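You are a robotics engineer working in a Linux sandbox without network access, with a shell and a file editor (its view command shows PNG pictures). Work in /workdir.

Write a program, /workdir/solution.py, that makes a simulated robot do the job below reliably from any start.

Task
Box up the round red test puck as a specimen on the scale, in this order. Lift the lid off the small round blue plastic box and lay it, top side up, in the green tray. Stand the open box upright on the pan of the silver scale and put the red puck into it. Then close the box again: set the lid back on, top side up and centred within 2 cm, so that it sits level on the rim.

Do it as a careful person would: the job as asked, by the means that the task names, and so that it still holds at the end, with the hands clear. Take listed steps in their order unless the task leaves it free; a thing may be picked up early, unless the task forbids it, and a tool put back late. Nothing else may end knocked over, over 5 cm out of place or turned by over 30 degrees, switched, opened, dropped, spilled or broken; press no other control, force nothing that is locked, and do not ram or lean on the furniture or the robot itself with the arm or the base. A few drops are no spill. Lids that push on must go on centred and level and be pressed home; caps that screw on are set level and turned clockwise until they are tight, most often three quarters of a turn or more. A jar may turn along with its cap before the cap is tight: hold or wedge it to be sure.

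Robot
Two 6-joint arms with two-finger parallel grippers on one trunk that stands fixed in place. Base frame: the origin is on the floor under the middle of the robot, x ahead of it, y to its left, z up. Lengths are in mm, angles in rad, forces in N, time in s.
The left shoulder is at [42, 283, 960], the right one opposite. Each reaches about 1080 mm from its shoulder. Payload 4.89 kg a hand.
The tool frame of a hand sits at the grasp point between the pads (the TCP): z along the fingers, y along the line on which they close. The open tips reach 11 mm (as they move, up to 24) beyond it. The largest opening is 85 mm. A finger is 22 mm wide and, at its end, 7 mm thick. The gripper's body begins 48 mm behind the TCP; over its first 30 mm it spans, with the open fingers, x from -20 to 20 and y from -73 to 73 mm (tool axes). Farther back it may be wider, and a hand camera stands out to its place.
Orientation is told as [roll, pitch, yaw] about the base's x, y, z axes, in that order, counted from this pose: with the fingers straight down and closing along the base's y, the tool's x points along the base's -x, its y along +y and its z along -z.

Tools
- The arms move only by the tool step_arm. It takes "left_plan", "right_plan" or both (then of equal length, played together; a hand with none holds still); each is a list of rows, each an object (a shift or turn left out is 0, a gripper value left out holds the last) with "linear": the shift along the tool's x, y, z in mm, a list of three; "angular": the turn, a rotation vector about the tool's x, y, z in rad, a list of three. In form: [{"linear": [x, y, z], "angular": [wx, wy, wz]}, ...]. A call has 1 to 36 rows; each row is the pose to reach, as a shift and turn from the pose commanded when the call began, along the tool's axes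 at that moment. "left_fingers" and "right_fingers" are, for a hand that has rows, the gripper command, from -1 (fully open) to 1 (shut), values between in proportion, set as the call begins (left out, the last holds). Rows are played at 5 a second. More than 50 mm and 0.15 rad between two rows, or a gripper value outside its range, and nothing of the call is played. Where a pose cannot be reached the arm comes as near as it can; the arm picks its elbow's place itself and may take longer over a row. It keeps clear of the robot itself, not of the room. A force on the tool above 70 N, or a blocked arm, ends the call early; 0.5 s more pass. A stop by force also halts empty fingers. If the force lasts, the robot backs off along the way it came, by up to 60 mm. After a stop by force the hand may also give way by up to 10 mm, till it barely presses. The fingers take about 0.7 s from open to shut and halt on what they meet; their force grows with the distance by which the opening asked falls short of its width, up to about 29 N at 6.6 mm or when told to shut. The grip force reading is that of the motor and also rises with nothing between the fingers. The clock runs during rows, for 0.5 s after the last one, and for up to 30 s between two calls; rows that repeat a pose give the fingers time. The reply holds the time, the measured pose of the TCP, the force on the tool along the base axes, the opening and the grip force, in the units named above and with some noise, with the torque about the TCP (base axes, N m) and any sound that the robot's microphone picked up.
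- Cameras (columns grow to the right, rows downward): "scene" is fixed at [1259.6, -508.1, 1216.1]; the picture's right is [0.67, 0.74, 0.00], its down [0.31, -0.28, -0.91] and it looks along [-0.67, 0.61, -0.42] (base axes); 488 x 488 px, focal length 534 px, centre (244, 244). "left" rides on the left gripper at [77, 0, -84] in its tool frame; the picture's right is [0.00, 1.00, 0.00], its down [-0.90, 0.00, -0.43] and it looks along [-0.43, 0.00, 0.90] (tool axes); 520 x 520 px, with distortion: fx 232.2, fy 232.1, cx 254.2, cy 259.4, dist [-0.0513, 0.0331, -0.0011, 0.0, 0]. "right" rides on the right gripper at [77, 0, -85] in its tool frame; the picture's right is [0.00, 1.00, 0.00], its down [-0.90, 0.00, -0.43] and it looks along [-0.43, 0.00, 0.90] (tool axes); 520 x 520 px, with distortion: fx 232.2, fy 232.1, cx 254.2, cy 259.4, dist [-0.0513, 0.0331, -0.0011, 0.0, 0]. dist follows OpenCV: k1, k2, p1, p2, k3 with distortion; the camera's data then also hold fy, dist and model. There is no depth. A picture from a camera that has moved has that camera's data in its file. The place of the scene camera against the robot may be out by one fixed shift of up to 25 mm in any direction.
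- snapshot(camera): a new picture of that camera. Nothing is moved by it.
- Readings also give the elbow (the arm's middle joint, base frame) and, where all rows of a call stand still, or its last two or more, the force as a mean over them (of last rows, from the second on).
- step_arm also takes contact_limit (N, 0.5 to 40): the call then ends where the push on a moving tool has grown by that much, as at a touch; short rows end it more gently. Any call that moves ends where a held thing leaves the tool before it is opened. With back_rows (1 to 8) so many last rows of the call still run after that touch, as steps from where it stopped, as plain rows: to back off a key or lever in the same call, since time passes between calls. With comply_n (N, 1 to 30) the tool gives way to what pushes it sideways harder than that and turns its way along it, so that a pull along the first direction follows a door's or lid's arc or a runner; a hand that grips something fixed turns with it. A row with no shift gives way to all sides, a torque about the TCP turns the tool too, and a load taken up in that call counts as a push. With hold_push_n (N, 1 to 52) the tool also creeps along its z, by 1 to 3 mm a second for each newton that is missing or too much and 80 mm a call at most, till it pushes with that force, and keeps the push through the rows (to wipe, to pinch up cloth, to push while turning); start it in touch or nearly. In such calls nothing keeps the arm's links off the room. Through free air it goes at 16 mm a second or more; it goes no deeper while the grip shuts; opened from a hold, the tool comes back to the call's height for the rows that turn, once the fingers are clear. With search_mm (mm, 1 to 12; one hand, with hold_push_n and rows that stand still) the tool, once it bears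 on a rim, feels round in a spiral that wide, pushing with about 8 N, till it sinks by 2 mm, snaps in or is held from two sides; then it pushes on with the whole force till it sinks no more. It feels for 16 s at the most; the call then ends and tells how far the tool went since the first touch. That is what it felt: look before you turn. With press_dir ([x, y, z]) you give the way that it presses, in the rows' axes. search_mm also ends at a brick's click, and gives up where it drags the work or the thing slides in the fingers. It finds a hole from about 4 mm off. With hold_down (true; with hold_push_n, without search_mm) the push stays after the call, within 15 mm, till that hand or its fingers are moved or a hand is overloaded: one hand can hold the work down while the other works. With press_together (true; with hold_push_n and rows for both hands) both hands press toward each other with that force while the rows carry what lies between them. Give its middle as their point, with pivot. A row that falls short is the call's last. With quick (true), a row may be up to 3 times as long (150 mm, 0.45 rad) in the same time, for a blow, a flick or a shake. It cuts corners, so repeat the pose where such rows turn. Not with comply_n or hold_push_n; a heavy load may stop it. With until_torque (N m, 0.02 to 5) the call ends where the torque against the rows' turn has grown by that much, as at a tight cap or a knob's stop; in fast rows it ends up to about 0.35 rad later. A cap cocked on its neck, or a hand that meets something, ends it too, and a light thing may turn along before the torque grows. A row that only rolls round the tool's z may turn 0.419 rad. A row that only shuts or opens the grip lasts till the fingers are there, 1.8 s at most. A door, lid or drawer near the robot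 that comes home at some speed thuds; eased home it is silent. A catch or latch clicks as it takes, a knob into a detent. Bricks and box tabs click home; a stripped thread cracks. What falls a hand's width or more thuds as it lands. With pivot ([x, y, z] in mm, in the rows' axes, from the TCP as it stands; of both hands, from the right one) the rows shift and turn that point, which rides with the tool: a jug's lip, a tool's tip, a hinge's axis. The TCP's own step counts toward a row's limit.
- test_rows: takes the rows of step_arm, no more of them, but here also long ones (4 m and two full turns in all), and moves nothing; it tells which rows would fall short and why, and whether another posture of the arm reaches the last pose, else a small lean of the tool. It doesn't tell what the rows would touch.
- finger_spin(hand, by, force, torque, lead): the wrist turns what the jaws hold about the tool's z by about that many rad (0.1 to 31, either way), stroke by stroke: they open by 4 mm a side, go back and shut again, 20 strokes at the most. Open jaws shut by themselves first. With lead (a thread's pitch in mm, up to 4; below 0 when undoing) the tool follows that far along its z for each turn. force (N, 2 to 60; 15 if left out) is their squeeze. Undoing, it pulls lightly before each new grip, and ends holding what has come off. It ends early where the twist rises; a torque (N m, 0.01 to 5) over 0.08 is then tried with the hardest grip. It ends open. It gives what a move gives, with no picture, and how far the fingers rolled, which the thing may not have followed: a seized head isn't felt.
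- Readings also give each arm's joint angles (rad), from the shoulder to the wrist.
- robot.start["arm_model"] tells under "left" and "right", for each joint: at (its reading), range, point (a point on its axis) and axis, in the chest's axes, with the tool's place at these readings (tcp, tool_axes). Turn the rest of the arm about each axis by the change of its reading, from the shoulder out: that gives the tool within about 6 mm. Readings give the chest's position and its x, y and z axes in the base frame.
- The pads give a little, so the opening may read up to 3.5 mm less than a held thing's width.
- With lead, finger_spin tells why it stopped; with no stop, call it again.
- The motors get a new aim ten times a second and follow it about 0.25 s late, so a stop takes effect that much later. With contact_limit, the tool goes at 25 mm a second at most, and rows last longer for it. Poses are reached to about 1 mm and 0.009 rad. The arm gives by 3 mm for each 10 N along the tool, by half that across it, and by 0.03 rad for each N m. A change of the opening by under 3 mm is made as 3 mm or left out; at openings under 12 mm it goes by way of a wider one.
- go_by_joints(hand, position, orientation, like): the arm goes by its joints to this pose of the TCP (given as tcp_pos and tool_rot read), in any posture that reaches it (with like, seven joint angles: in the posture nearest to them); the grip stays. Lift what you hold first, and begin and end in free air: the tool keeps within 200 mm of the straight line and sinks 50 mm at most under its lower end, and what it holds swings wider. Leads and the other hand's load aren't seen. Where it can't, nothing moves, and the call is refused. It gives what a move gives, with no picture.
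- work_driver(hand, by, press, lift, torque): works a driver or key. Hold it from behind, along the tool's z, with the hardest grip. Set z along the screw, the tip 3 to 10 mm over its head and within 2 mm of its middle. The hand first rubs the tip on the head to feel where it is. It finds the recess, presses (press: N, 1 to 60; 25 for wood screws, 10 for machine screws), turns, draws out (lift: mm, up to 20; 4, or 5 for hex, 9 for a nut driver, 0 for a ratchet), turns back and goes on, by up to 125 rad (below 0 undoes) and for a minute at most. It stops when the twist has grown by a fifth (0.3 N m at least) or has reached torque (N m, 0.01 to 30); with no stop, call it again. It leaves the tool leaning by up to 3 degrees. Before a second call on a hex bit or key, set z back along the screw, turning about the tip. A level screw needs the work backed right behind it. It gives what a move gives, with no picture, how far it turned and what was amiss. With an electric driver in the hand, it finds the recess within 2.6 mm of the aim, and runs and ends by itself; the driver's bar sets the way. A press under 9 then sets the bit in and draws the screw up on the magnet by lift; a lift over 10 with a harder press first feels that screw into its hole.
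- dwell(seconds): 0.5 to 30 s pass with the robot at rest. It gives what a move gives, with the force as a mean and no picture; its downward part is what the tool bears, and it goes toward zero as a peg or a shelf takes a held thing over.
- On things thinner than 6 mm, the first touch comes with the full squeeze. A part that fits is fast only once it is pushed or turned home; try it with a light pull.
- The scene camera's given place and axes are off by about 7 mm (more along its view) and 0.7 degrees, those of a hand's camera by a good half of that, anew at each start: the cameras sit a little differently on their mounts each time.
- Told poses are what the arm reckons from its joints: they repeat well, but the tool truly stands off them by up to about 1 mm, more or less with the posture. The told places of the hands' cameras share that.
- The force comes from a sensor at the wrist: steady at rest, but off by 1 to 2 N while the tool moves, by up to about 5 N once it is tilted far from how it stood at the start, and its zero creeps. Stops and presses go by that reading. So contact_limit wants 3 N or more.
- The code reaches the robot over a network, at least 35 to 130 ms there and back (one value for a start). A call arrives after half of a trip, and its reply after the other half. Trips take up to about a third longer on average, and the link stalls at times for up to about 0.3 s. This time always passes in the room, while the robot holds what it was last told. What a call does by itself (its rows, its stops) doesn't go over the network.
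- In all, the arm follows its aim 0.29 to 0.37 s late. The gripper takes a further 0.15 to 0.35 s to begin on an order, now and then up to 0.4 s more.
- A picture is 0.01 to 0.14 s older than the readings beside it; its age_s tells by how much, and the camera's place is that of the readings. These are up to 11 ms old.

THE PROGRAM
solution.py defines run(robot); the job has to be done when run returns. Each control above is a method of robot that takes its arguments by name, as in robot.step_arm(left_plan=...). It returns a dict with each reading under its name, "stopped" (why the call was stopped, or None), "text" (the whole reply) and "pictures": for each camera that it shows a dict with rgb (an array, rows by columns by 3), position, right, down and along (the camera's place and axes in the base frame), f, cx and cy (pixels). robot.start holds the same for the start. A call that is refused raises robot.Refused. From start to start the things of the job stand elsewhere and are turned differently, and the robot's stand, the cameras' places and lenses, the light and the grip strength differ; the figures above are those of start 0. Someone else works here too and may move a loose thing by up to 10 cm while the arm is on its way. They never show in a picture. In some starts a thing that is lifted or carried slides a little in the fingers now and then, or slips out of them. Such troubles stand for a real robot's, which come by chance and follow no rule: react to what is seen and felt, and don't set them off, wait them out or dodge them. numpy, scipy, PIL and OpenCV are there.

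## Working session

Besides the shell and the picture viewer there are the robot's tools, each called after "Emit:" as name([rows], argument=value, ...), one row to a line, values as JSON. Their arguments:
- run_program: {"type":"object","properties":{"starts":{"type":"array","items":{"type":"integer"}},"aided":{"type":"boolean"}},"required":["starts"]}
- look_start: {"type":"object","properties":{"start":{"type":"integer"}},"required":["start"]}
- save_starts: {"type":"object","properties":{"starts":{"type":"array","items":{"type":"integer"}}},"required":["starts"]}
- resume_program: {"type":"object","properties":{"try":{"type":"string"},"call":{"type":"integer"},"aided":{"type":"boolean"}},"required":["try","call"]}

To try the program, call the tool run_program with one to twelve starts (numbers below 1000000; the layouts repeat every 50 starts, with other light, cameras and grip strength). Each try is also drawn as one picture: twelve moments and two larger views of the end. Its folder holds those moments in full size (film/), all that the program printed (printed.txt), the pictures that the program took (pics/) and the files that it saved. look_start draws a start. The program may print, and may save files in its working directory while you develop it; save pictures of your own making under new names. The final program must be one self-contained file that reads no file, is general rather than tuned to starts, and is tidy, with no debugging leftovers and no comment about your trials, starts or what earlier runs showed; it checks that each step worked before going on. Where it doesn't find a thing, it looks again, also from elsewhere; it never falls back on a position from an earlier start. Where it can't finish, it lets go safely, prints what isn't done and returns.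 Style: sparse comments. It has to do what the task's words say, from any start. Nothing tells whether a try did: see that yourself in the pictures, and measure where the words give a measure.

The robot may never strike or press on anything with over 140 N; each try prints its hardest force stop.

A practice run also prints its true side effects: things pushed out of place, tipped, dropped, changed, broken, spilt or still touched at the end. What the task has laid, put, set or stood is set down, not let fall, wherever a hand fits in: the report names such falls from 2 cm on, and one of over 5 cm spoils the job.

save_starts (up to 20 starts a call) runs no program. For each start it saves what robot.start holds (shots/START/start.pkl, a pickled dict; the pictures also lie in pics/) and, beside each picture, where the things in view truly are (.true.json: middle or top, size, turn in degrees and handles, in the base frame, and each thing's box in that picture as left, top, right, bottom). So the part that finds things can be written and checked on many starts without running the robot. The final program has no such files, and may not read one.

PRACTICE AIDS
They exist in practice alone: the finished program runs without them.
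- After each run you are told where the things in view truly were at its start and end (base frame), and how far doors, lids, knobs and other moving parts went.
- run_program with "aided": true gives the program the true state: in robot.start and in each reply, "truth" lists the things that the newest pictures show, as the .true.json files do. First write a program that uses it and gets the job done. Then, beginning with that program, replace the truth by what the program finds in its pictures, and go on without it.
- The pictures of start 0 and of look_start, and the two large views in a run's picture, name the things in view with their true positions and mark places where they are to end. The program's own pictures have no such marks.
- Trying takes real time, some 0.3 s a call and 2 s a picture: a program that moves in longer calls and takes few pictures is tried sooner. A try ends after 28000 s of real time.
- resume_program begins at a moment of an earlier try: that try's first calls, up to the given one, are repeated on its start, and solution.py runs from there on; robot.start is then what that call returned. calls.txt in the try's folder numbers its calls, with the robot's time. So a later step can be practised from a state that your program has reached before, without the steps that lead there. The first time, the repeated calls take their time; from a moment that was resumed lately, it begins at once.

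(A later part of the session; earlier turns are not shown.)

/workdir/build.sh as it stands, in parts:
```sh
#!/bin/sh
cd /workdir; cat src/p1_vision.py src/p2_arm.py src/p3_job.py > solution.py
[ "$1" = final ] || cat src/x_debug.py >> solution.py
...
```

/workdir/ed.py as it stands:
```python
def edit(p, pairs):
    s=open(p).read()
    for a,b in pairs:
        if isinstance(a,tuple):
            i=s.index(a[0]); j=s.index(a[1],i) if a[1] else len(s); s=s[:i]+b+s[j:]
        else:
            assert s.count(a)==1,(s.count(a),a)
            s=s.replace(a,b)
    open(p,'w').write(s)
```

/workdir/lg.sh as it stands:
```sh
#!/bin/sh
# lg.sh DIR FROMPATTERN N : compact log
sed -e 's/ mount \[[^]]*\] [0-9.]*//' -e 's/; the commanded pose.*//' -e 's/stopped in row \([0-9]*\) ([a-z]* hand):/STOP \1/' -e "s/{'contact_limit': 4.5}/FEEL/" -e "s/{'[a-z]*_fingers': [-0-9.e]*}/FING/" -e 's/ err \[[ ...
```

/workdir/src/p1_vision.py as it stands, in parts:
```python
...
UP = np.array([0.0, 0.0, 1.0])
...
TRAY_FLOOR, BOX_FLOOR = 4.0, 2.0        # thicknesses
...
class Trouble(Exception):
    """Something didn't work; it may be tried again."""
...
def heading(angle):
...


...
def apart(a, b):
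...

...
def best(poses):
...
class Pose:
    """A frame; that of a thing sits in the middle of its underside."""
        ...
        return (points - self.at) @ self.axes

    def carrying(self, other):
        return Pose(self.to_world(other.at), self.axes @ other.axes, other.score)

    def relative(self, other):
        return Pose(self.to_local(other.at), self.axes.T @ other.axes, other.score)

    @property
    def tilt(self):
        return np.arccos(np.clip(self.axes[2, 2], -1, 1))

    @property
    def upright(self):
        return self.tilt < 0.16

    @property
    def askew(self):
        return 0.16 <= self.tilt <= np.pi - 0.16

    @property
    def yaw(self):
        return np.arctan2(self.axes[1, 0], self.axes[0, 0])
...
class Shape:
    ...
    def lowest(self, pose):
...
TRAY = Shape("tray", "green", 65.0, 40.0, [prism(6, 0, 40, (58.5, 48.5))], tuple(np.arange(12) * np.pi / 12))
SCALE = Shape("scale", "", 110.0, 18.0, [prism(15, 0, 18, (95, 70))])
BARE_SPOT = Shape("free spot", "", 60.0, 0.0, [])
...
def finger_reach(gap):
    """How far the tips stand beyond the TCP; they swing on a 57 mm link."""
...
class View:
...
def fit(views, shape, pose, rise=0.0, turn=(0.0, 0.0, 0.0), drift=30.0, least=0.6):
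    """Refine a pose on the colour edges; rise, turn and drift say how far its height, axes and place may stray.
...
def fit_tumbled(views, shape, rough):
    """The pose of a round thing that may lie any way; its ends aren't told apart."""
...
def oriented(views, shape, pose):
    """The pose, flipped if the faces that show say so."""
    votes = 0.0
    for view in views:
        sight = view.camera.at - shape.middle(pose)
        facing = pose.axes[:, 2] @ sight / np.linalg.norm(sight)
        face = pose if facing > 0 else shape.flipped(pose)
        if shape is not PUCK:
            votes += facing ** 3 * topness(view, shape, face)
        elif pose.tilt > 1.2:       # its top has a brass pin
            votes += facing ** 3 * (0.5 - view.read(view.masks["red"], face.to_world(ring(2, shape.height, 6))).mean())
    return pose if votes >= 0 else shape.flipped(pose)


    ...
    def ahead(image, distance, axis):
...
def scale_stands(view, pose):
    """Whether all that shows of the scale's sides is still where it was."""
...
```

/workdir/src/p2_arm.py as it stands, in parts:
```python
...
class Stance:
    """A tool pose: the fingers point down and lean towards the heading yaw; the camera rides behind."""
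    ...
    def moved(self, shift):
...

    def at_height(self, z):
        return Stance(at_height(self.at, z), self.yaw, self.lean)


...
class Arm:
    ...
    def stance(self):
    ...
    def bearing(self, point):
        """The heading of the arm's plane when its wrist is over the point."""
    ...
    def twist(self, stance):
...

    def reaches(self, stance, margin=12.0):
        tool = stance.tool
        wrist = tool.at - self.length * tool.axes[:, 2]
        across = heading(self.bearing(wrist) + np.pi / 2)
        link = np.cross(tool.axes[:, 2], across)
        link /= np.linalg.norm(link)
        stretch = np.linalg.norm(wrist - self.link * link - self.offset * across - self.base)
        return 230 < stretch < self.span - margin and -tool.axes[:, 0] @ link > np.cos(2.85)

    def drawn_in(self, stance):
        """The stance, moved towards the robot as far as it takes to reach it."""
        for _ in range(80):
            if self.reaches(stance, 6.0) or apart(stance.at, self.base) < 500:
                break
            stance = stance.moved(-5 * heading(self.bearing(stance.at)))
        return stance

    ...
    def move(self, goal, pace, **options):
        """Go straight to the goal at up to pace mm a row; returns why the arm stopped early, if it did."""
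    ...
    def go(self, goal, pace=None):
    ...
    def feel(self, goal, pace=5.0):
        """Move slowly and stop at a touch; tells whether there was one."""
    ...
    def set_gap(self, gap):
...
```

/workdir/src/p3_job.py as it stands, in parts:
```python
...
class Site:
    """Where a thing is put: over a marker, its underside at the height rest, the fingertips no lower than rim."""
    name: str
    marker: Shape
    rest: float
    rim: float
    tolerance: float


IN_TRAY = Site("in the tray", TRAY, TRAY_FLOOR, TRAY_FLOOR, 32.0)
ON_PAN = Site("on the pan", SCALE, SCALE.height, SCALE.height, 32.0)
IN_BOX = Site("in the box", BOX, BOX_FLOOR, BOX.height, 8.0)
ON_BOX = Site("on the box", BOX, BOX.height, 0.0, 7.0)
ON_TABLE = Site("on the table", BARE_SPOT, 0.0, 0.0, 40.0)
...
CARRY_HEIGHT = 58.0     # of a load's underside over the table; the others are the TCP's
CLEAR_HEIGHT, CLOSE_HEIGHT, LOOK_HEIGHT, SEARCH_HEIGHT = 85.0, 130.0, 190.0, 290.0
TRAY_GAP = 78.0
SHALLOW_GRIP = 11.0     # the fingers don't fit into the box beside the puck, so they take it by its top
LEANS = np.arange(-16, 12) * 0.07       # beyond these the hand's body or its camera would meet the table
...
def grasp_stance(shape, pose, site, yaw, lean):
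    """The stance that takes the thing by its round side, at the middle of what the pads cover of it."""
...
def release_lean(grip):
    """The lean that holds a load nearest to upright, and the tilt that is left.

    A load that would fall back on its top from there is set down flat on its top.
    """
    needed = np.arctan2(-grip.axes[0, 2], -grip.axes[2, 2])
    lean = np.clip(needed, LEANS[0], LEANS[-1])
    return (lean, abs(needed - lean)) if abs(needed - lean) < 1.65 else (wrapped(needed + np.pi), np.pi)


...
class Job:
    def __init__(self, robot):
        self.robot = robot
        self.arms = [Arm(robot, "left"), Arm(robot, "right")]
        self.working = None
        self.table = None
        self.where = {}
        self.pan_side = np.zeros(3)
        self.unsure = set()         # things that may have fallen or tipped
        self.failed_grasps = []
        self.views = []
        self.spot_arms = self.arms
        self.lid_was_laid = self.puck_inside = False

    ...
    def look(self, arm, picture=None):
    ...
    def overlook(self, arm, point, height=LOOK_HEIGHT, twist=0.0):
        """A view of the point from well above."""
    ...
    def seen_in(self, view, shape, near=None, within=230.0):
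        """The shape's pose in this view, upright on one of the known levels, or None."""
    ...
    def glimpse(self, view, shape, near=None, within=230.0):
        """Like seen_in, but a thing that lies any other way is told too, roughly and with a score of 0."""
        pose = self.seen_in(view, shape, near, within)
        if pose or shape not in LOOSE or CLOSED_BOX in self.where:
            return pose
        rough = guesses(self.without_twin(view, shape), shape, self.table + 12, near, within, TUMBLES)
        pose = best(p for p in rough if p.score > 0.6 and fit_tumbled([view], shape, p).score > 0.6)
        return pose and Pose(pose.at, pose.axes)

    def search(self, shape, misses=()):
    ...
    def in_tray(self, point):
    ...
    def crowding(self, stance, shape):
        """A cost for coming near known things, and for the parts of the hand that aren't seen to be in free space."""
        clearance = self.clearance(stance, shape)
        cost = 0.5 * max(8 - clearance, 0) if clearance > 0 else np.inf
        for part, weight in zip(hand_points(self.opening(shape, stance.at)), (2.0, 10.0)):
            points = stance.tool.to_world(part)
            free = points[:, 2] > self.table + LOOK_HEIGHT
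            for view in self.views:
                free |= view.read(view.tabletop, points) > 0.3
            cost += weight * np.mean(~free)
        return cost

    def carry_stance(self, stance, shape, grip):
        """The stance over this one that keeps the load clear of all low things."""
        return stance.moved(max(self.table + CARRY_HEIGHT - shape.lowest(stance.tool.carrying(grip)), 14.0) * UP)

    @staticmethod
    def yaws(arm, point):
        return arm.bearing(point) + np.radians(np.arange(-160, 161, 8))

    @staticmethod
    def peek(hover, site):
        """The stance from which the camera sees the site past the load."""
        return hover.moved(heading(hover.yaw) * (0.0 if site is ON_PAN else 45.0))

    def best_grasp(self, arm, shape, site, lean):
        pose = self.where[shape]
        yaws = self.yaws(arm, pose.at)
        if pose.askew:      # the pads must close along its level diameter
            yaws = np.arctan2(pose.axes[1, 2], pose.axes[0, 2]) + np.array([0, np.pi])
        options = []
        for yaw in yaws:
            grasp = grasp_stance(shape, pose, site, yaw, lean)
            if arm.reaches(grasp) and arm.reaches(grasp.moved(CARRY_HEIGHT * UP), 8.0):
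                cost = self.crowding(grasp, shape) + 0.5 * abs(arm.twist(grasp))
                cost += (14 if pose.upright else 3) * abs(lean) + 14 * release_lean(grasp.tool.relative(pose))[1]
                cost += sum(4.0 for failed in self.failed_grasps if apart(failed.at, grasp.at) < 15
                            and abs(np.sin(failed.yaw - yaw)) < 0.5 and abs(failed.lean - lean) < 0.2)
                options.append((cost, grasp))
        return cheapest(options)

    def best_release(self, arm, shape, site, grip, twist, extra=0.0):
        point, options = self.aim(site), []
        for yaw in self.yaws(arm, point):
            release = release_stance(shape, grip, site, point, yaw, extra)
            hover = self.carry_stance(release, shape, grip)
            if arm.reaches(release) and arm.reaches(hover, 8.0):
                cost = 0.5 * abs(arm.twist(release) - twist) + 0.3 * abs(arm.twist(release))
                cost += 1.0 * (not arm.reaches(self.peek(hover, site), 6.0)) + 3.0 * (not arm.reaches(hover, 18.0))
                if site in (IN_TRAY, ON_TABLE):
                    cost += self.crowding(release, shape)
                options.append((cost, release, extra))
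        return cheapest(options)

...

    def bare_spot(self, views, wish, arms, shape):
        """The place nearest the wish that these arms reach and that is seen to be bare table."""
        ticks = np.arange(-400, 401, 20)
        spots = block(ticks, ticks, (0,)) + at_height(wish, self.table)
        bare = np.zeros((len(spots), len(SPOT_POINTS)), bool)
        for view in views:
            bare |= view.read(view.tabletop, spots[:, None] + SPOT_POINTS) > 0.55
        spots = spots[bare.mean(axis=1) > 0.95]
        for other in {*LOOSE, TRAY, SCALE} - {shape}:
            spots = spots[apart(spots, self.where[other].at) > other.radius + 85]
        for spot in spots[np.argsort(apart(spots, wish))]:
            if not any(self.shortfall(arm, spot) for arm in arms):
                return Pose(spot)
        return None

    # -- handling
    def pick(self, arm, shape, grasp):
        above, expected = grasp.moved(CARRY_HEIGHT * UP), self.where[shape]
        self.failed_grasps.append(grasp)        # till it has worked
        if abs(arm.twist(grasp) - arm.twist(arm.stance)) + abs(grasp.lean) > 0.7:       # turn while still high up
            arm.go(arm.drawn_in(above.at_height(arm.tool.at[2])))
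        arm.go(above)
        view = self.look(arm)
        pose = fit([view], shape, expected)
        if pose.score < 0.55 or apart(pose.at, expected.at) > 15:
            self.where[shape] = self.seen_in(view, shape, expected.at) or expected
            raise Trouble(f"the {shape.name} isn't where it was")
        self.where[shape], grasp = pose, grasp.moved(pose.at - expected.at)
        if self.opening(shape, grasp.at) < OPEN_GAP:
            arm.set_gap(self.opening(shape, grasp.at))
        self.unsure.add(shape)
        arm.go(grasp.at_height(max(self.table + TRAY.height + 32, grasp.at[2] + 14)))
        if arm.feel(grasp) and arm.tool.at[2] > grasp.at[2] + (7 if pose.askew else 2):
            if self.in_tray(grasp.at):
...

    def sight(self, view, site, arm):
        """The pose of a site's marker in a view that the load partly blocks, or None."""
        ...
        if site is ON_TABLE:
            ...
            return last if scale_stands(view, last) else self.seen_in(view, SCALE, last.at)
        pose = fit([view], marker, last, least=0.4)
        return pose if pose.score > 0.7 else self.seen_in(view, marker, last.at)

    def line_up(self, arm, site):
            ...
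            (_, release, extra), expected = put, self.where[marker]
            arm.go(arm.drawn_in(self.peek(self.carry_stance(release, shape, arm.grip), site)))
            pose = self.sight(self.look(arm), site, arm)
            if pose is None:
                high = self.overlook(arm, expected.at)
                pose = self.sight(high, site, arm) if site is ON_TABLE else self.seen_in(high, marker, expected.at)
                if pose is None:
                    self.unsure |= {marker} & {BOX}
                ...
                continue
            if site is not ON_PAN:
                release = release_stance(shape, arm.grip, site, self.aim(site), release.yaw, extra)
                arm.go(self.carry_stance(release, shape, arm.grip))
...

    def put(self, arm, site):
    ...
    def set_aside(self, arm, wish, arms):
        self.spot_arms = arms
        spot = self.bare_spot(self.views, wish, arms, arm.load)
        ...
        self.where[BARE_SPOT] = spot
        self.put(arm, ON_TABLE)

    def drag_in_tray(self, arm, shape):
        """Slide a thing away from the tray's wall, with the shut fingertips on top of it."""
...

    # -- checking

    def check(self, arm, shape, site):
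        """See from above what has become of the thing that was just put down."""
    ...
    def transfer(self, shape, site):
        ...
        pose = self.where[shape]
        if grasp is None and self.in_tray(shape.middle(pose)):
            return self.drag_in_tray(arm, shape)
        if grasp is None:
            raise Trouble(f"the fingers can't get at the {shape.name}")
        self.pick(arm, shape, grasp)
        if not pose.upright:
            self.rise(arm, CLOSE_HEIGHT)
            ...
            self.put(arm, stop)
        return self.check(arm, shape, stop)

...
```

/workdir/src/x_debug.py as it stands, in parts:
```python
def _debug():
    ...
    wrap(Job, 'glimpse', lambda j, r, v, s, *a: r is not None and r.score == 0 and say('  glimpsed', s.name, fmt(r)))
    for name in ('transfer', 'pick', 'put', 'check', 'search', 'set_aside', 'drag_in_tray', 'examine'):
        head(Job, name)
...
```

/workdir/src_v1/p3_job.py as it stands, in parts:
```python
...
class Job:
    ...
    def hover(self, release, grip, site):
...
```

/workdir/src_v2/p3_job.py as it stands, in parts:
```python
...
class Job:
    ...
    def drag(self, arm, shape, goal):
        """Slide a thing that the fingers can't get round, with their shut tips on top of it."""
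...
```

```bash
cd /workdir && cp -r src src_v3 && cat > /tmp/e.py <<'E'
import sys; sys.path.insert(0,'/workdir')
from ed import edit
edit('/workdir/src/p2_arm.py',[
(('    def reaches(self','    def drawn_in'),'''    def forearm(self, stance):
        """Where the forearm ends, and the direction of the link from there to the wrist."""
        tool = stance.tool
        wrist = tool.at - self.length * tool.axes[:, 2]
        across = heading(self.bearing(wrist) + np.pi / 2)
        link = np.cross(tool.axes[:, 2], across)
        link /= np.linalg.norm(link)
        return wrist - self.link * link - self.offset * across, link

    def reaches(self, stance, margin=12.0):
        end, link = self.forearm(stance)
        stretch = np.linalg.norm(end - self.base)
        return 230 < stretch < self.span - margin and -stance.tool.axes[:, 0] @ link > np.cos(2.85)

''')])
edit('/workdir/src/p3_job.py',[
('''    tolerance: float

''','''    tolerance: float
    peek: float = 0.0       # how far the hand must overshoot for its camera to see the marker past the load

'''),
('TRAY_FLOOR, TRAY_FLOOR, 32.0)','TRAY_FLOOR, TRAY_FLOOR, 32.0, 45.0)'),
('BOX.height, 8.0)','BOX.height, 8.0, 45.0)'),
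('0.0, 7.0)','0.0, 7.0, 45.0)'),
('TRAY_GAP = 78.0\n','FOREARM_HEIGHT = 150.0\nTRAY_GAP = 78.0\n'),
('abs(needed - lean) < 1.65','abs(needed - lean) < 1.45'),
('        self.spot_arms = self.arms\n',''),
('''        pose = best(p for p in rough if p.score > 0.6 and fit_tumbled([view], shape, p).score > 0.6)
        return pose and Pose(pose.at, pose.axes)
''','''        pose = best(fit_tumbled([view], shape, p) for p in rough if p.score > 0.6)
        return Pose(pose.at, pose.axes) if pose and pose.score > 0.6 else None
'''),
(('    @staticmethod\n    def peek','    def best_grasp'),'''    def can_work(self, arm, low, high):
        return arm.reaches(low) and arm.reaches(high, 8.0) and arm.forearm(low)[0][2] > self.table + FOREARM_HEIGHT

'''),
('''        yaws = self.yaws(arm, pose.at)
        if pose.askew:      # the pads must close along its level diameter
            yaws = np.arctan2(pose.axes[1, 2], pose.axes[0, 2]) + np.array([0, np.pi])
        options = []
        for yaw in yaws:
            grasp = grasp_stance(shape, pose, site, yaw, lean)
            if arm.reaches(grasp) and arm.reaches(grasp.moved(CARRY_HEIGHT * UP), 8.0):
                cost = self.crowding(grasp, shape) + 0.5 * abs(arm.twist(grasp))
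''','''        yaws, rises = self.yaws(arm, pose.at), (0.0,)
        if pose.askew:      # the pads must close along its level diameter, and stay above what it leans on
            yaws, rises = pose.slope + np.array([0, np.pi]), (0.0, 4.0)
        options = []
        for yaw, rise in product(yaws, rises):
            grasp = grasp_stance(shape, pose, site, yaw, lean).moved(rise * UP)
            if self.can_work(arm, grasp, grasp.moved(CARRY_HEIGHT * UP)):
                cost = self.crowding(grasp, shape) + 0.5 * abs(arm.twist(grasp)) + 0.5 * rise
'''),
('''            if arm.reaches(release) and arm.reaches(hover, 8.0):
''','''            if self.can_work(arm, release, hover):
'''),
('''                cost += 1.0 * (not arm.reaches(self.peek(hover, site), 6.0)) + 3.0 * (not arm.reaches(hover, 18.0))
''','''                cost += 1.0 * (not arm.reaches(hover.ahead(site.peek), 6.0)) + 3.0 * (not arm.reaches(hover, 18.0))
'''),
('cost += self.crowding(release, shape)','cost += self.crowding(release.moved(UP), shape)'),
('''    def bare_spot(self, views, wish, arms, shape):''','''    def bare_spot(self, wish, arms, shape):'''),
('''        for view in views:
            bare |=''','''        for view in self.views:
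            bare |='''),
('''                return Pose(spot)
        return None
''','''                return Pose(spot)
        raise Trouble("no free spot on the table")
'''),
(('    def sight(self','        pose = fit([view], marker, last, least=0.4)'),'''    def sight(self, view, site):
        """The pose of a site's marker in a view that the load partly blocks, or None."""
        marker, last = site.marker, self.where[site.marker]
        if site is ON_TABLE or site is ON_PAN and scale_stands(view, last):
            return last
        if site is ON_PAN:
            return self.seen_in(view, SCALE, last.at)
'''),
('''            arm.go(arm.drawn_in(self.peek(self.carry_stance(release, shape, arm.grip), site)))
            pose = self.sight(self.look(arm), site, arm)
            if pose is None:
                high = self.overlook(arm, expected.at)
                pose = self.sight(high, site, arm) if site is ON_TABLE else self.seen_in(high, marker, expected.at)
''','''            arm.go(arm.drawn_in(self.carry_stance(release, shape, arm.grip).ahead(site.peek)))
            pose = self.sight(self.look(arm), site)
            if pose is None:
                pose = self.seen_in(self.overlook(arm, expected.at), marker, expected.at)
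'''),
('''            if site is not ON_PAN:
                release =''','''            if site.peek:
                release ='''),
('''                view = self.look(arm)
                again = pose if site is ON_TABLE else fit([view], marker, pose, least=0.2)
                if again is not pose and (again.score < 0.4 or apart(again.at, pose.at) > 5):
''','''                again = fit([self.look(arm)], marker, pose, least=0.2)
                if again.score < 0.4 or apart(again.at, pose.at) > 5:
'''),
(('        self.spot_arms = arms','        self.put(arm, ON_TABLE)'),'''        self.where[BARE_SPOT] = self.bare_spot(wish, arms, arm.load)
'''),
(('    def drag_in_tray','    # -- checking'),'''    def drag(self, arm, shape):
        """With the shut fingertips on top of a thing, slide it away from what keeps the fingers from it."""
        pose = self.where[shape]
        middle = shape.middle(pose)
        if self.in_tray(middle):
            way = self.where[TRAY].at - middle
        elif pose.askew:
            way = 25 * heading(pose.slope) * np.copysign(1, pose.axes[2, 2])
        else:
            way = self.bare_spot(middle, [arm], shape).at - middle
        way = at_height(way, 0) * 30 / max(apart(way, 0), 30)
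        tips = Stance(middle + (finger_reach(0) - 3) * UP, arm.bearing(middle))
        arm.go(tips.moved(CARRY_HEIGHT * UP))
        arm.set_gap(0)
        self.unsure.add(shape)
        if arm.feel(tips, 3.0):
            arm.move(arm.stance.moved(way), 3.0, hold_push_n=3.0)
            self.where[shape] = Pose(pose.at + way, pose.axes)

'''),
('''        if grasp is None and self.in_tray(shape.middle(pose)):
            return self.drag_in_tray(arm, shape)
        if grasp is None:
            raise Trouble(f"the fingers can't get at the {shape.name}")
''','''        if grasp is None:
            self.drag(arm, shape)
            raise Trouble(f"the fingers couldn't get at the {shape.name}")
'''),
('        return self.check(arm, shape, stop)','        self.check(arm, shape, stop)'),
])
edit('/workdir/src/p2_arm.py',[('''    def at_height(self, z):
        return Stance''','''    def ahead(self, distance):
        return self.moved(distance * heading(self.yaw))

    def at_height(self, z):
        return Stance''')])
edit('/workdir/src/p1_vision.py',[('''    @property
    def yaw(self):''','''    @property
    def slope(self):
        """The heading towards which it is tilted."""
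        return np.arctan2(self.axes[1, 2], self.axes[0, 2])

    @property
    def yaw(self):''')])
edit('/workdir/src/x_debug.py',[("'drag_in_tray'","'drag'")])
E
python3 /tmp/e.py && ./build.sh && grep -n "tips = Stance(middle + (finger" -B3 -A3 solution.py | head -20
```

```text
1191-        else:
1192-            way = self.bare_spot(middle, [arm], shape).at - middle
1193-        way = at_height(way, 0) * 30 / max(apart(way, 0), 30)
1194:        tips = Stance(middle + (finger_reach(0) - 3) * UP, arm.bearing(middle))
1195-        arm.go(tips.moved(CARRY_HEIGHT * UP))
1196-        arm.set_gap(0)
1197-        self.unsure.add(shape)
```

```bash
cd /workdir && cat > /tmp/e.py <<'E'
import sys; sys.path.insert(0,'/workdir')
from ed import edit
edit('/workdir/src/p3_job.py',[
('''        tips = Stance(middle + (finger_reach(0) - 3) * UP, arm.bearing(middle))
        arm.go(tips.moved(CARRY_HEIGHT * UP))
''','''        tips = Stance(at_height(middle, shape.lowest(pose) + finger_reach(0) - 3), arm.bearing(middle))
        arm.go(arm.drawn_in(tips.moved(CLEAR_HEIGHT * UP)))
''')])
E
python3 /tmp/e.py; cat > scen.py <<'E'
SCEN={
25:{2:('box',18,0),3:('box',38,0)},
26:{0:('tray',48,0),2:('box',0,26)},
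27:{1:('scale',0,-88),2:('box',-17,0),3:('scale',0,-95)},
28:{0:('box',45,0),1:('tray',45,0),2:('tray',58,0),3:('box',0,-52)},
29:{0:('tray',0,56),1:('scale',112,0),2:('scale',-112,20),3:('box',0,24)},
30:{0:('tray',-66,0),1:('puck',30,0),2:('box',0,-20),3:('tray',0,45)},
}
E
python3 mkh.py
```

```text
(no output)
```

Emit:
run_program(starts=[25,26,27,28,29,30], aided=true)

```text
start 25: the program ran to its end; ended at 226 s after 133 calls; force stops 0; side effects: none; picture: runs/011_start25/film.png
truly, at the start (base frame, mm): tin lid middle [757.0, -92.0, 795.0], turned -45.0 degrees; parts tray middle [436.0, 57.0, 780.0], turned -150.0 degrees; round tin middle [757.0, -92.0, 775.0], turned -45.0 degrees; parts scale pan top [786.0, 201.0, 778.0], turned -42.0 degrees; test puck middle [985.0, -186.0, 772.0], turned 172.0 degrees; phone middle [636.0, 354.0, 764.0], turned -33.0 degrees; parts scale middle [774.0, 187.0, 769.0], turned -42.0 degrees; charging pad middle [771.0, 502.0, 764.0], turned -45.0 degrees; pad cord middle [887.0, 387.0, 762.0]; parts scale tare button middle [758.0, 87.0, 779.0], slid to -0.0 (shut 0.0, open 2.0); usb plug middle [1010.0, 334.0, 764.0], turned 174.0 degrees
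truly, at the end (base frame, mm): tin lid middle [767.0, 202.0, 813.0], turned -33.0 degrees; parts tray middle [436.0, 57.0, 780.0], turned -150.0 degrees; round tin middle [768.0, 202.0, 793.0], turned -26.0 degrees; parts scale pan top [786.0, 201.0, 778.0], turned -42.0 degrees; phone middle [636.0, 354.0, 764.0], turned -33.0 degrees; charging pad middle [771.0, 502.0, 764.0], turned -45.0 degrees
truly, parts that move: parts scale tare button slides from 0 (shut) to 2 (open) mm: -0 at the start, -0 to -0 on the way, -0 at the end; brass insert slides from 0 (shut) to 5 (open) mm: 0 at the start, 0 to 0 on the way, 0 at the end; green charger prongs turns from 0 (shut) to 90 (open) degrees: 0 at the start, 0 to 0 on the way, 0 at the end; orange charger prongs turns from 0 (shut) to 90 (open) degrees: 0 at the start, 0 to 0 on the way, 0 at the end; left case latch turns from 0 (shut) to 80 (open) degrees: 0 at the start, 0 to 0 on the way, 0 at the end; carrying handle turns from 0 (shut) to 90 (open) degrees: 0 at the start, 0 to 0 on the way, 0 at the end; case lid turns from 0 (shut) to 102 (open) degrees: -0 at the start, -0 to -0 on the way, -0 at the end; outlet switch turns from -12 (shut) to 12 (open) degrees: -12 at the start, -12 to -12 on the way, -12 at the end
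Trying again: harness drop.
Trying again: harness drop.
Done: the puck is boxed up on the scale.

start 26: the program ran to its end; ended at 541 s after 321 calls; force stops 0; side effects: none; picture: runs/011_start26/film.png
truly, at the start (base frame, mm): tin lid middle [757.0, -92.0, 795.0], turned -45.0 degrees; parts tray middle [461.0, 93.0, 780.0], turned 169.0 degrees; round tin middle [757.0, -92.0, 775.0], turned -45.0 degrees; parts scale pan top [786.0, 201.0, 778.0], turned -42.0 degrees; test puck middle [1003.0, -353.0, 772.0], turned 62.0 degrees; parts scale middle [774.0, 187.0, 769.0], turned -42.0 degrees; parts scale tare button middle [758.0, 87.0, 779.0], slid to -0.0 (shut 0.0, open 2.0); phone middle [636.0, 354.0, 764.0], turned -33.0 degrees; pad cord middle [887.0, 387.0, 762.0]; charging pad middle [771.0, 502.0, 764.0], turned -45.0 degrees; usb charger middle [1001.0, 117.0, 775.0], turned -25.0 degrees
truly, at the end (base frame, mm): 
truly, parts that move: parts scale tare button slides from 0 (shut) to 2 (open) mm: -0 at the start, -0 to -0 on the way, -0 at the end; brass insert slides from 0 (shut) to 5 (open) mm: 0 at the start, 0 to 0 on the way, 0 at the end; green charger prongs turns from 0 (shut) to 90 (open) degrees: 0 at the start, 0 to 0 on the way, 0 at the end; orange charger prongs turns from 0 (shut) to 90 (open) degrees: 0 at the start, 0 to 0 on the way, 0 at the end
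Trying again: harness drop.
Trying again: the fingers couldn't get at the lid.
Trying again: no good view of the lid.
Trying again: no good view of the lid.
Trying again: no good view of the lid.
Trying again: no good view of the lid.
Trying again: no good view of the lid.
Trying again: no good view of the lid.
Trying again: no good view of the lid.
Trying again: no good view of the lid.
Trying again: no good view of the lid.
Trying again: no good view of the lid.
Trying again: no good view of the lid.
Trying again: no good view of the lid.
Trying again: no good view of the lid.
Trying again: no good view of the lid.
Trying again: no good view of the lid.
Trying again: no good view of the lid.
Trying again: no good view of the lid.
Trying again: no good view of the lid.
Trying again: no good view of the lid.
Trying again: no good view of the lid.
Trying again: no good view of the lid.
Not done: lid in the tray, box on the pan, puck in the box, lid on the box.

start 27: the program ran to its end; ended at 461 s after 276 calls; force stops 0; side effects: none; picture: runs/011_start27/film.png
truly, at the start (base frame, mm): tin lid middle [686.0, -92.0, 795.0], turned -45.0 degrees; parts tray middle [427.0, -65.0, 780.0], turned -57.0 degrees; round tin middle [686.0, -92.0, 775.0], turned -45.0 degrees; parts scale pan top [716.0, 201.0, 778.0], turned -42.0 degrees; test puck middle [731.0, -222.0, 772.0], turned 148.0 degrees; brass insert middle [731.0, -222.0, 781.0], slid to 0.0 (shut 0.0, open 5.0); phone middle [566.0, 354.0, 764.0], turned -33.0 degrees; parts scale middle [703.0, 188.0, 769.0], turned -42.0 degrees; parts scale tare button middle [687.0, 87.0, 779.0], slid to -0.0 (shut 0.0, open 2.0); left case latch middle [1051.0, -283.0, 894.0],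 turned to 0.0 degrees (shut 0.0, open 80.0); charging pad middle [700.0, 502.0, 764.0], turned -45.0 degrees; pad cord middle [816.0, 388.0, 762.0]
truly, at the end (base frame, mm): tin lid middle [714.0, 202.0, 813.0], turned 42.0 degrees; parts tray middle [427.0, -65.0, 780.0], turned -57.0 degrees; round tin middle [714.0, 202.0, 793.0], turned -17.0 degrees; parts scale pan top [716.0, 201.0, 778.0], turned -42.0 degrees; phone middle [566.0, 354.0, 764.0], turned -33.0 degrees; charging pad middle [700.0, 502.0, 764.0], turned -45.0 degrees
truly, parts that move: brass insert slides from 0 (shut) to 5 (open) mm: 0 at the start, 0 to 0 on the way, 0 at the end; parts scale tare button slides from 0 (shut) to 2 (open) mm: -0 at the start, -0 to -0 on the way, -0 at the end; left case latch turns from 0 (shut) to 80 (open) degrees: 0 at the start, 0 to 0 on the way, 0 at the end; green charger prongs turns from 0 (shut) to 90 (open) degrees: 0 at the start, 0 to 0 on the way, 0 at the end; orange charger prongs turns from 0 (shut) to 90 (open) degrees: 0 at the start, 0 to 0 on the way, 0 at the end; outlet switch turns from -12 (shut) to 12 (open) degrees: -12 at the start, -12 to -12 on the way, -12 at the end
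Trying again: harness drop.
Trying again: the box didn't come down on the table as it should.
Trying again: the box didn't come down on the table as it should.
Trying again: the box isn't between the fingers.
Trying again: the box didn't come down on the table as it should.
Trying again: harness drop.
Trying again: harness drop.
Done: the puck is boxed up on the scale.

start 28: the program ran to its end; ended at 524 s after 302 calls; force stops 0; side effects: none; picture: runs/011_start28/film.png
truly, at the start (base frame, mm): tin lid middle [757.0, -92.0, 795.0], turned -45.0 degrees; parts tray middle [591.0, -144.0, 780.0], turned 103.0 degrees; round tin middle [757.0, -92.0, 775.0], turned -45.0 degrees; parts scale pan top [786.0, 201.0, 778.0], turned -42.0 degrees; test puck middle [764.0, -317.0, 772.0], turned 21.0 degrees; parts scale middle [774.0, 187.0, 769.0], turned -42.0 degrees; phone middle [636.0, 354.0, 764.0], turned -33.0 degrees; parts scale tare button middle [758.0, 87.0, 779.0], slid to -0.0 (shut 0.0, open 2.0); brass insert middle [764.0, -317.0, 781.0], slid to 0.0 (shut 0.0, open 5.0); pad cord middle [887.0, 387.0, 762.0]; charging pad middle [771.0, 502.0, 764.0], turned -45.0 degrees; usb charger middle [1001.0, 117.0, 775.0], turned -25.0 degrees; usb plug middle [1010.0, 334.0, 764.0], turned 174.0 degrees
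truly, at the end (base frame, mm): tin lid middle [784.0, 201.0, 813.0], turned 72.0 degrees; parts tray middle [604.0, -146.0, 780.0], turned 103.0 degrees; round tin middle [784.0, 200.0, 793.0], turned -121.0 degrees; parts scale pan top [786.0, 201.0, 778.0], turned -42.0 degrees; phone middle [636.0, 354.0, 764.0], turned -33.0 degrees; charging pad middle [771.0, 502.0, 764.0], turned -45.0 degrees
truly, parts that move: parts scale tare button slides from 0 (shut) to 2 (open) mm: -0 at the start, -0 to -0 on the way, -0 at the end; brass insert slides from 0 (shut) to 5 (open) mm: 0 at the start, 0 to 0 on the way, 0 at the end; left case latch turns from 0 (shut) to 80 (open) degrees: 0 at the start, 0 to 0 on the way, 0 at the end; green charger prongs turns from 0 (shut) to 90 (open) degrees: 0 at the start, 0 to 0 on the way, 0 at the end; orange charger prongs turns from 0 (shut) to 90 (open) degrees: 0 at the start, 0 to 0 on the way, 0 at the end; outlet switch turns from -12 (shut) to 12 (open) degrees: -12 at the start, -12 to -12 on the way, -12 at the end
Trying again: harness drop.
Trying again: harness drop.
Trying again: the puck slipped out of the fingers.
Trying again: harness drop.
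Trying again: harness drop.
Done: the puck is boxed up on the scale.

start 29: the program ran to its end; ended at 406 s after 257 calls; force stops 0; side effects: none; picture: runs/011_start29/film.png
truly, at the start (base frame, mm): tin lid middle [686.0, -92.0, 795.0], turned -45.0 degrees; parts tray middle [450.0, 48.0, 780.0], turned -165.0 degrees; round tin middle [686.0, -92.0, 775.0], turned -45.0 degrees; parts scale pan top [716.0, 201.0, 778.0], turned -42.0 degrees; test puck middle [905.0, -384.0, 772.0], turned 40.0 degrees; parts scale middle [703.0, 188.0, 769.0], turned -42.0 degrees; parts scale tare button middle [687.0, 87.0, 779.0], slid to -0.0 (shut 0.0, open 2.0); phone middle [566.0, 354.0, 764.0], turned -33.0 degrees; pad cord middle [816.0, 388.0, 762.0]; charging pad middle [700.0, 502.0, 764.0], turned -45.0 degrees; usb charger middle [930.0, 117.0, 775.0], turned -25.0 degrees
truly, at the end (base frame, mm): tin lid middle [713.0, 200.0, 813.0], turned -7.0 degrees; parts tray middle [451.0, 47.0, 780.0], turned -165.0 degrees; round tin middle [714.0, 201.0, 793.0], turned -16.0 degrees; parts scale pan top [716.0, 201.0, 778.0], turned -42.0 degrees; phone middle [566.0, 354.0, 764.0], turned -33.0 degrees; charging pad middle [700.0, 502.0, 764.0], turned -46.0 degrees; parts scale middle [703.0, 188.0, 769.0], turned -42.0 degrees
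truly, parts that move: parts scale tare button slides from 0 (shut) to 2 (open) mm: -0 at the start, -0 to -0 on the way, -0 at the end; green charger prongs turns from 0 (shut) to 90 (open) degrees: 0 at the start, 0 to 0 on the way, 0 at the end; brass insert slides from 0 (shut) to 5 (open) mm: 0 at the start, 0 to 0 on the way, 0 at the end; left case latch turns from 0 (shut) to 80 (open) degrees: 0 at the start, 0 to 0 on the way, 0 at the end; orange charger prongs turns from 0 (shut) to 90 (open) degrees: 0 at the start, 0 to 0 on the way, 0 at the end; outlet switch turns from -12 (shut) to 12 (open) degrees: -12 at the start, -12 to -12 on the way, -12 at the end; carrying handle turns from 0 (shut) to 90 (open) degrees: 0 at the start, 0 to 0 on the way, 0 at the end; case lid turns from 0 (shut) to 102 (open) degrees: -0 at the start, -0 to -0 on the way, -0 at the end
Trying again: harness drop.
Trying again: harness drop.
Trying again: harness drop.
Trying again: harness drop.
Done: the puck is boxed up on the scale.

start 30: the program ran to its end; ended at 384 s after 232 calls; force stops 0; side effects: none; picture: runs/011_start30/film.png
truly, at the start (base frame, mm): tin lid middle [757.0, -92.0, 795.0], turned -45.0 degrees; parts tray middle [563.0, -1.0, 780.0], turned 133.0 degrees; round tin middle [757.0, -92.0, 775.0], turned -45.0 degrees; parts scale pan top [786.0, 201.0, 778.0], turned -42.0 degrees; test puck middle [985.0, -144.0, 772.0], turned -97.0 degrees; parts scale tare button middle [758.0, 87.0, 779.0], slid to -0.0 (shut 0.0, open 2.0); parts scale middle [774.0, 187.0, 769.0], turned -42.0 degrees; phone middle [636.0, 354.0, 764.0], turned -33.0 degrees
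truly, at the end (base frame, mm): tin lid middle [788.0, 199.0, 813.0], turned 89.0 degrees; parts tray middle [563.0, -1.0, 780.0], turned 133.0 degrees; round tin middle [788.0, 199.0, 793.0], turned -24.0 degrees; parts scale pan top [786.0, 201.0, 778.0], turned -42.0 degrees; phone middle [636.0, 354.0, 764.0], turned -33.0 degrees; charging pad middle [771.0, 502.0, 764.0], turned -45.0 degrees
truly, parts that move: parts scale tare button slides from 0 (shut) to 2 (open) mm: -0 at the start, -0 to -0 on the way, -0 at the end; brass insert slides from 0 (shut) to 5 (open) mm: 0 at the start, 0 to 0 on the way, 0 at the end; green charger prongs turns from 0 (shut) to 90 (open) degrees: 0 at the start, 0 to 0 on the way, 0 at the end; orange charger prongs turns from 0 (shut) to 90 (open) degrees: 0 at the start, 0 to 0 on the way, 0 at the end; left case latch turns from 0 (shut) to 80 (open) degrees: 0 at the start, 0 to 0 on the way, 0 at the end
Trying again: harness drop.
Trying again: the lid isn't between the fingers.
Trying again: harness drop.
Trying again: the puck slipped out of the fingers.
Trying again: harness drop.
Done: the puck is boxed up on the scale.
```

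```bash
cd /workdir && ./lg.sh 011_start26 "HARNESS drops lid at tray" 75 | cut -c1-150
```

```text
HARNESS drops lid at tray 48 0
 l t36.1 -> [415.6 102.2 836. ] yaw -0.31 lean 0.00 gap 84.9 F [0.4, 0.0, -0.9] FING 
!! transfer harness drop
>> transfer lid in the tray
 l t39.0 -> [461.9 94. 950.6] yaw -0.42 lean 0.00 gap 84.9 F [0.3, 0.0, -0.7] 
 look 10 left 
 seen tray [461.7 93.3 761.2] tilt 0.00 s 1.00
 l t40.8 -> [415.8 102. 949.3] yaw -0.44 lean -0.00 gap 84.9 F [0.1, -0.3, -0.9] 
 look 11 left 
 seen lid None
 tumbled lid [485. 90.8 766.9] tilt 0.09 s 0.99 [ 0.03 -0.09 1. ]
 glimpsed lid [485. 90.8 766.9] tilt 0.09 s 0.00
 l t43.0 -> [485.8 90.2 949.1] yaw -0.41 lean 0.00 gap 84.9 F [-0.1, 0.2, -1.1] 
 look 12 left 
 seen lid None
 tumbled lid [485.6 90.8 765.9] tilt 0.09 s 1.00 [ 0.05 -0.07 1. ]
 glimpsed lid [485.6 90.8 765.9] tilt 0.09 s 0.00
>> examine left lid
 l t46.8 -> [484.9 91. 889.3] yaw -1.61 lean -0.00 gap 84.9 F [-0.3, -0.5, -0.5] 
 look 13 left 
 l t52.3 -> [486.4 90. 889.8] yaw 0.80 lean -0.00 gap 84.9 F [0.4, 0.3, -0.3] 
 look 14 left 
 l t55.9 -> [486. 90.8 890.1] yaw -0.40 lean -0.00 gap 84.9 F [0.0, -0.3, -0.9] 
 look 15 left 
 tumbled lid [485.2 90.7 766.5] tilt 0.07 s 1.00 [ 0.06 -0.04 1. ]
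 fit examine lid [485.9 90.3 763.5] tilt 0.00 s 0.95
 examined lid [485.9 90.3 773.5] tilt 3.14 s 0.95 axis [ 0. -0. -1.] unsure
 TRUTH [485.0, 91.0, 769.0] 180 est [485.9 90.3 768.5]
 route none
>> drag left lid
 l t61.0 -> [485.9 90.7 869.5] yaw -0.41 lean -0.00 gap 84.9 F [-0.3, -0.2, -0.7] 
 l t62.9 -> [485.5 90.4 869.4] yaw -0.41 lean 0.00 gap 0.0 F [-0.4, -0.9, -0.6] FING 
 l t69.5 -> [486.1 90.1 789.7] yaw -0.41 lean 0.00 gap 0.0 F [0.6, -0.3, -0.3] FEEL STOP 30 touch
 l t72.3 -> [462.3 92.9 789.8] yaw -0.41 lean 0.00 gap 0.0 F [1.6, -0.1, 2.5] {'hold_push_n': 3.0} 
!! transfer the fingers couldn't get at the lid
 l t73.8 -> [461.9 92.7 843. ] yaw -0.41 lean 0.00 gap 0.0 F [0.7, 0.0, -0.4] 
 l t75.6 -> [461.9 92.7 842.9] yaw -0.41 lean 0.00 gap 85.1 F [0.5, 0.1, -0.5] FING 
>> transfer lid in the tray
 l t77.4 -> [461.2 93.4 949.4] yaw -0.42 lean 0.00 gap 85.1 F [0.1, -0.8, -1.4] 
 look 16 left 
 seen tray [461.6 93.1 761.1] tilt 0.00 s 1.00
 l t79.2 -> [462.2 94. 949.3] yaw -0.42 lean 0.00 gap 85.1 F [0.2, -0.5, -0.2] 
 look 17 left 
 seen lid None
 tumbled lid [462.4 93.7 765.9] tilt 0.08 s 1.00 [ 0.06 -0.04 1. ]
 glimpsed lid [462.4 93.7 765.9] tilt 0.08 s 0.00
>> examine left lid
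 l t82.8 -> [463.1 93.5 889.9] yaw -1.62 lean -0.01 gap 85.1 F [0.1, -0.5, -1.0] 
 look 18 left 
 l t88.2 -> [462.4 92.4 889. ] yaw 0.78 lean 0.00 gap 85.1 F [0.4, -1.1, -0.6] 
 look 19 left 
 l t91.5 -> [462.5 94. 889.6] yaw -0.42 lean 0.00 gap 85.1 F [0.1, -0.5, -0.4] 
 look 20 left 
 tumbled lid [462.5 93.5 766.2] tilt 0.07 s 1.00 [ 0.06 -0.03 1. ]
 fit examine lid [463.2 93.3 763.5] tilt 0.00 s 0.93
 examined lid [463.2 93.3 773.5] tilt 3.14 s 0.93 axis [ 0. -0. -1.] unsure
 TRUTH [462.0, 93.0, 769.0] 180 est [463.2 93.3 768.5]
 route left twist -0.70 lean 0.07 on the table clear 5.3 pan [0.7 0.8 0. ]
>> pick left lid 
 l t99.7 -> [463. 93.8 889.9] yaw -1.12 lean 0.07 gap 85.1 F [0.1, -0.7, -0.5] 
 l t101.3 -> [463. 94.5 840.6] yaw -1.12 lean 0.07 gap 85.1 F [0.4, -0.4, -0.9] 
 look 21 left 
 fit pick lid [462.9 91.5 773.5] tilt 3.14 s 0.89
 l t102.8 -> [463. 94.6 840.7] yaw -1.11 lean 0.07 gap 78.4 F [0.4, -0.5, -0.8] FING 
 l t104.4 -> [462. 92.8 831.4] yaw -1.12 lean 0.07 gap 78.4 F [0.4, -0.6, -0.7] 
 l t107.4 -> [462.8 92.1 782.4] yaw -1.12 lean 0.07 gap 78.4 F [0.3, 0.5, -0.2] FEEL 
 look 22 left 
 fit pick lid [462.9 92.6 773.5] tilt 3.14 s 0.79
 l t109.5 -> [462.8 92.1 782.5] yaw -1.12 lean 0.07 gap 68.8 F [0.4, 0.8, 0.0] FING 
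 l t111.7 -> [462.6 92.1 836.3] yaw -1.12 lean 0.07 gap 68.8 F [-0.1, 0.3, -1.1] 
 look 23 left grip [1.1 0. 8.9] lean -3.072 s 0.79
 l t113.7 -> [462.6 91.9 889.3] yaw -1.12 lean 0.07 gap 68.8 F [0.0, -0.4, -1.2] 
>> set_aside left 
>> put left on the table
 l t116.5 -> [603.4 33.5 836.9] yaw -0.55 lean 0.07 gap 68.8 F [0.4, 0.2, -1.5] 
```

```bash
cd /workdir && ./lg.sh 011_start27 "HARNESS drops box" 150 | cut -c1-170 | grep -v "^ look [0-9]* [a-z]* $" | tail -125 | head -100
```

```text
>> transfer box on the pan
 r t75.3 -> [704.8 186.3 950. ] yaw 0.60 lean 0.00 gap 85.2 F [-0.1, -0.1, -0.7] 
 seen scale [703.9 186.9 760.2] tilt 0.00 s 0.87
 r t77.5 -> [761. 122.2 950.8] yaw 0.51 lean -0.00 gap 85.2 F [-0.2, 0.4, 0.0] 
 seen box [784.3 110.5 760.2] tilt 0.00 s 0.69
>> examine right box
 r t81.0 -> [784.2 110.5 889.8] yaw -0.72 lean -0.00 gap 85.2 F [-0.4, 0.5, -0.3] 
 r t86.4 -> [784.5 110.7 890.2] yaw 1.68 lean 0.00 gap 85.2 F [0.0, 0.2, -0.3] 
 r t89.7 -> [784. 110.4 890.4] yaw 0.48 lean 0.00 gap 85.2 F [0.0, 0.2, -0.2] 
 tumbled box [776. 112.7 772.8] tilt 0.36 s 0.99 [ 0.25 -0.24 0.94]
 fit examine box [783.7 110.1 760.2] tilt 0.00 s 0.57
 examined box [776. 112.7 772.8] tilt 0.36 s 0.99 axis [ 0.25 -0.24 0.94] unsure
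 TRUTH [780.0, 109.0, 785.0] 20 est [779.9 109. 786.8]
 route right twist 1.89 lean 0.00 on the table clear 11.2 pan [1.5 1.6 0. ]
>> pick right box 
 r t95.0 -> [779.9 109. 890.6] yaw 2.38 lean 0.00 gap 85.2 F [0.3, -0.6, -0.7] 
 r t96.5 -> [780. 109.1 855.3] yaw 2.38 lean -0.00 gap 85.2 F [0.2, 0.3, -0.3] 
 fit pick box [776.4 112.3 772.8] tilt 0.36 s 1.00
 r t98.2 -> [779.6 108.8 832. ] yaw 2.38 lean 0.00 gap 85.2 F [0.8, -0.3, -0.3] 
 r t100.5 -> [780.6 108.7 797.7] yaw 2.37 lean -0.00 gap 85.2 F [-0.2, -0.1, 0.0] FEEL 
 fit pick box [776.8 112.3 772.8] tilt 0.36 s 0.80
 r t102.8 -> [780.6 108.8 798.5] yaw 2.37 lean -0.00 gap 64.1 F [0.0, 0.0, -0.4] FING 
 r t104.9 -> [780.7 108.1 854.6] yaw 2.37 lean -0.00 gap 64.1 F [-0.1, 0.1, -1.0] 
 look 25 right grip [-5.3 0. 25.7] lean -0.363 s 0.80
 r t106.6 -> [780.7 108.4 890.3] yaw 2.37 lean -0.00 gap 64.1 F [0.1, -0.2, -1.2] 
>> set_aside right 
>> put right on the table
 r t108.9 -> [833.4 35.9 844.4] yaw 2.19 lean -0.37 gap 64.1 F [0.0, 0.5, -0.7] 
 look 26 right grip [-5.3 0. 25.7] lean -0.363 s 0.80
 sight on the table [836. 32.7 760.2] tilt 0.00 s 0.00
 r t110.3 -> [833.3 36.1 844.4] yaw 2.20 lean -0.36 gap 64.1 F [-0.1, 0.3, -0.7] 
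 r t113.2 -> [834.3 36. 798. ] yaw 2.19 lean -0.36 gap 64.1 F [0.3, -0.2, -0.7] FEEL STOP 11 touch
!! put the box didn't come down on the table as it should
!! set_aside the box didn't come down on the table as it should
!! transfer the box didn't come down on the table as it should
 r t115.9 -> [834.3 36. 844.9] yaw 2.19 lean -0.36 gap 64.1 F [0.0, 0.3, -1.6] 
>> set_aside right 
>> put right on the table
 r t117.9 -> [830.7 38.8 845.1] yaw 2.62 lean -0.36 gap 64.1 F [-0.1, -0.7, -0.9] 
 look 27 right grip [-5.9 -0.1 27.1] lean -0.348 s 0.91
 sight on the table [834.3 36. 760.2] tilt 0.00 s 0.00
 r t119.4 -> [830.5 37.4 845.3] yaw 2.62 lean -0.34 gap 64.1 F [-0.2, -0.3, -0.9] 
 r t122.5 -> [831.3 37.3 796.8] yaw 2.62 lean -0.35 gap 64.1 F [-0.1, 0.3, -0.9] FEEL STOP 12 touch
!! put the box didn't come down on the table as it should
!! set_aside the box didn't come down on the table as it should
 r t123.7 -> [831.8 37.5 795.5] yaw 2.62 lean -0.35 gap 64.1 F [-0.2, -0.2, -1.2] FEEL STOP 3 touch
 r t125.0 -> [831.7 37.6 796.6] yaw 2.62 lean -0.35 gap 85.2 F [-0.2, -0.1, -1.0] FING 
 r t126.9 -> [831.4 37.6 841.3] yaw 2.62 lean -0.35 gap 85.2 F [-0.2, -0.3, -1.1] 
>> transfer box on the pan
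 r t128.4 -> [831.1 37.9 890.5] yaw 2.62 lean -0.36 gap 85.2 F [0.0, -0.3, -1.2] 
 r t133.1 -> [704.2 186.9 950. ] yaw 0.60 lean -0.00 gap 85.2 F [-0.4, 0.2, -0.5] 
 seen scale [703.9 186.9 760.2] tilt 0.00 s 0.93
 r t135.6 -> [821.3 30.6 950.4] yaw 0.38 lean 0.00 gap 85.2 F [0.1, -0.2, -0.3] 
 seen box [837.7 39.7 760.2] tilt 0.00 s 0.78
>> examine right box
 r t139.0 -> [833.9 37.4 890.3] yaw -0.82 lean 0.00 gap 85.2 F [-0.4, 0.2, -0.1] 
 r t144.5 -> [833.1 37.5 890. ] yaw 1.59 lean 0.00 gap 85.2 F [0.3, 0.2, -0.2] 
 r t148.0 -> [833.2 37.9 890.2] yaw 0.38 lean 0.00 gap 85.2 F [-0.2, 0.2, 0.1] 
 tumbled box [836.3 34.3 768.2] tilt 0.22 s 0.98 [-0.11 0.19 0.98]
 fit examine box [837.1 37.9 760.2] tilt 0.00 s 0.53
 examined box [836.3 34.3 768.2] tilt 0.22 s 0.98 axis [-0.11 0.19 0.98] unsure
 TRUTH [835.0, 37.0, 780.0] 10 est [834.6 37.1 782.8]
 route right twist 1.73 lean 0.00 on the table clear 78.1 pan [1.8 2. 0. ]
>> pick right box 
 r t153.4 -> [833.9 37.4 890.7] yaw 2.12 lean 0.00 gap 85.2 F [0.2, 0.1, -0.3] 
 r t154.9 -> [834.5 37.4 851.5] yaw 2.12 lean 0.00 gap 85.2 F [0.1, 0.3, 0.0] 
 fit pick box [836.3 33.5 768.2] tilt 0.22 s 0.98
 r t156.6 -> [834.9 36.3 832.1] yaw 2.12 lean 0.00 gap 85.2 F [0.1, 0.3, -0.1] 
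 r t159.1 -> [834.7 35.7 793.7] yaw 2.12 lean -0.00 gap 85.2 F [-0.2, -0.1, -0.6] FEEL 
 fit pick box [837. 33.6 768.2] tilt 0.22 s 0.86
 r t161.3 -> [834.6 35.7 793.9] yaw 2.12 lean -0.00 gap 63.6 F [-0.3, 0.4, 0.0] FING 
 r t163.4 -> [835.1 35.9 850.9] yaw 2.12 lean -0.01 gap 63.6 F [-0.2, 0.1, -0.3] 
 look 35 right grip [ 2.9 0. 25.7] lean 0.217 s 0.86
 r t165.2 -> [834.6 36. 889.6] yaw 2.12 lean -0.01 gap 63.6 F [0.3, 0.2, -0.9] 
>> set_aside right 
>> put right on the table
 r t167.4 -> [817.1 11.1 844.5] yaw 1.62 lean 0.22 gap 63.6 F [0.1, 0.1, 0.0] 
 look 36 right grip [ 2.9 0. 25.7] lean 0.217 s 0.86
 sight on the table [816.3 14.3 760.2] tilt 0.00 s 0.00
 r t168.8 -> [816.1 11.5 844.2] yaw 1.62 lean 0.22 gap 63.6 F [0.2, 0.4, 0.1] 
 r t171.8 -> [816.2 12. 795.6] yaw 1.62 lean 0.21 gap 63.6 F [0.0, 0.1, 0.6] FEEL STOP 12 touch
!! put the box didn't come down on the table as it should
!! set_aside the box didn't come down on the table as it should
!! transfer the box didn't come down on the table as it should
 r t174.4 -> [816.5 11.9 845.4] yaw 1.62 lean 0.21 gap 63.6 F [-0.3, -0.1, -0.4] 
>> set_aside right 
>> put right on the table
 r t176.1 -> [816.2 10. 844. ] yaw 1.62 lean 0.21 gap 63.6 F [-0.1, -0.3, -0.3] 
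 look 37 right grip [ 2.9 0. 25.7] lean 0.217 s 0.86
 sight on the table [816.5 11.9 760.2] tilt 0.00 s 0.00
 r t177.4 -> [816. 8.8 843.8] yaw 1.62 lean 0.22 gap 63.6 F [0.2, 0.1, -0.2] 
 r t180.5 -> [816.7 9.1 795.1] yaw 1.62 lean 0.22 gap 63.6 F [0.8, 0.2, 1.1] FEEL STOP 12 touch
!! put the box didn't come down on the table as it should
!! set_aside the box didn't come down on the table as it should
 r t181.6 -> [816.6 9. 795. ] yaw 1.62 lean 0.22 gap 63.6 F [-0.2, 0.2, 0.4] FEEL STOP 2 touch
 r t182.9 -> [816.6 9. 795.1] yaw 1.62 lean 0.22 gap 85.2 F [-0.3, -0.3, 0.1] FING 
 r t184.8 -> [816.6 9.1 839.8] yaw 1.62 lean 0.22 gap 85.2 F [0.2, -0.3, -0.1] 
>> transfer box on the pan
 r t186.3 -> [816.3 8.7 890.6] yaw 1.62 lean 0.22 gap 85.2 F [0.2, -0.2, 0.1] 
 r t189.2 -> [703.2 186.8 949.6] yaw 0.60 lean 0.00 gap 85.2 F [-0.2, 0.2, -0.1] 
```

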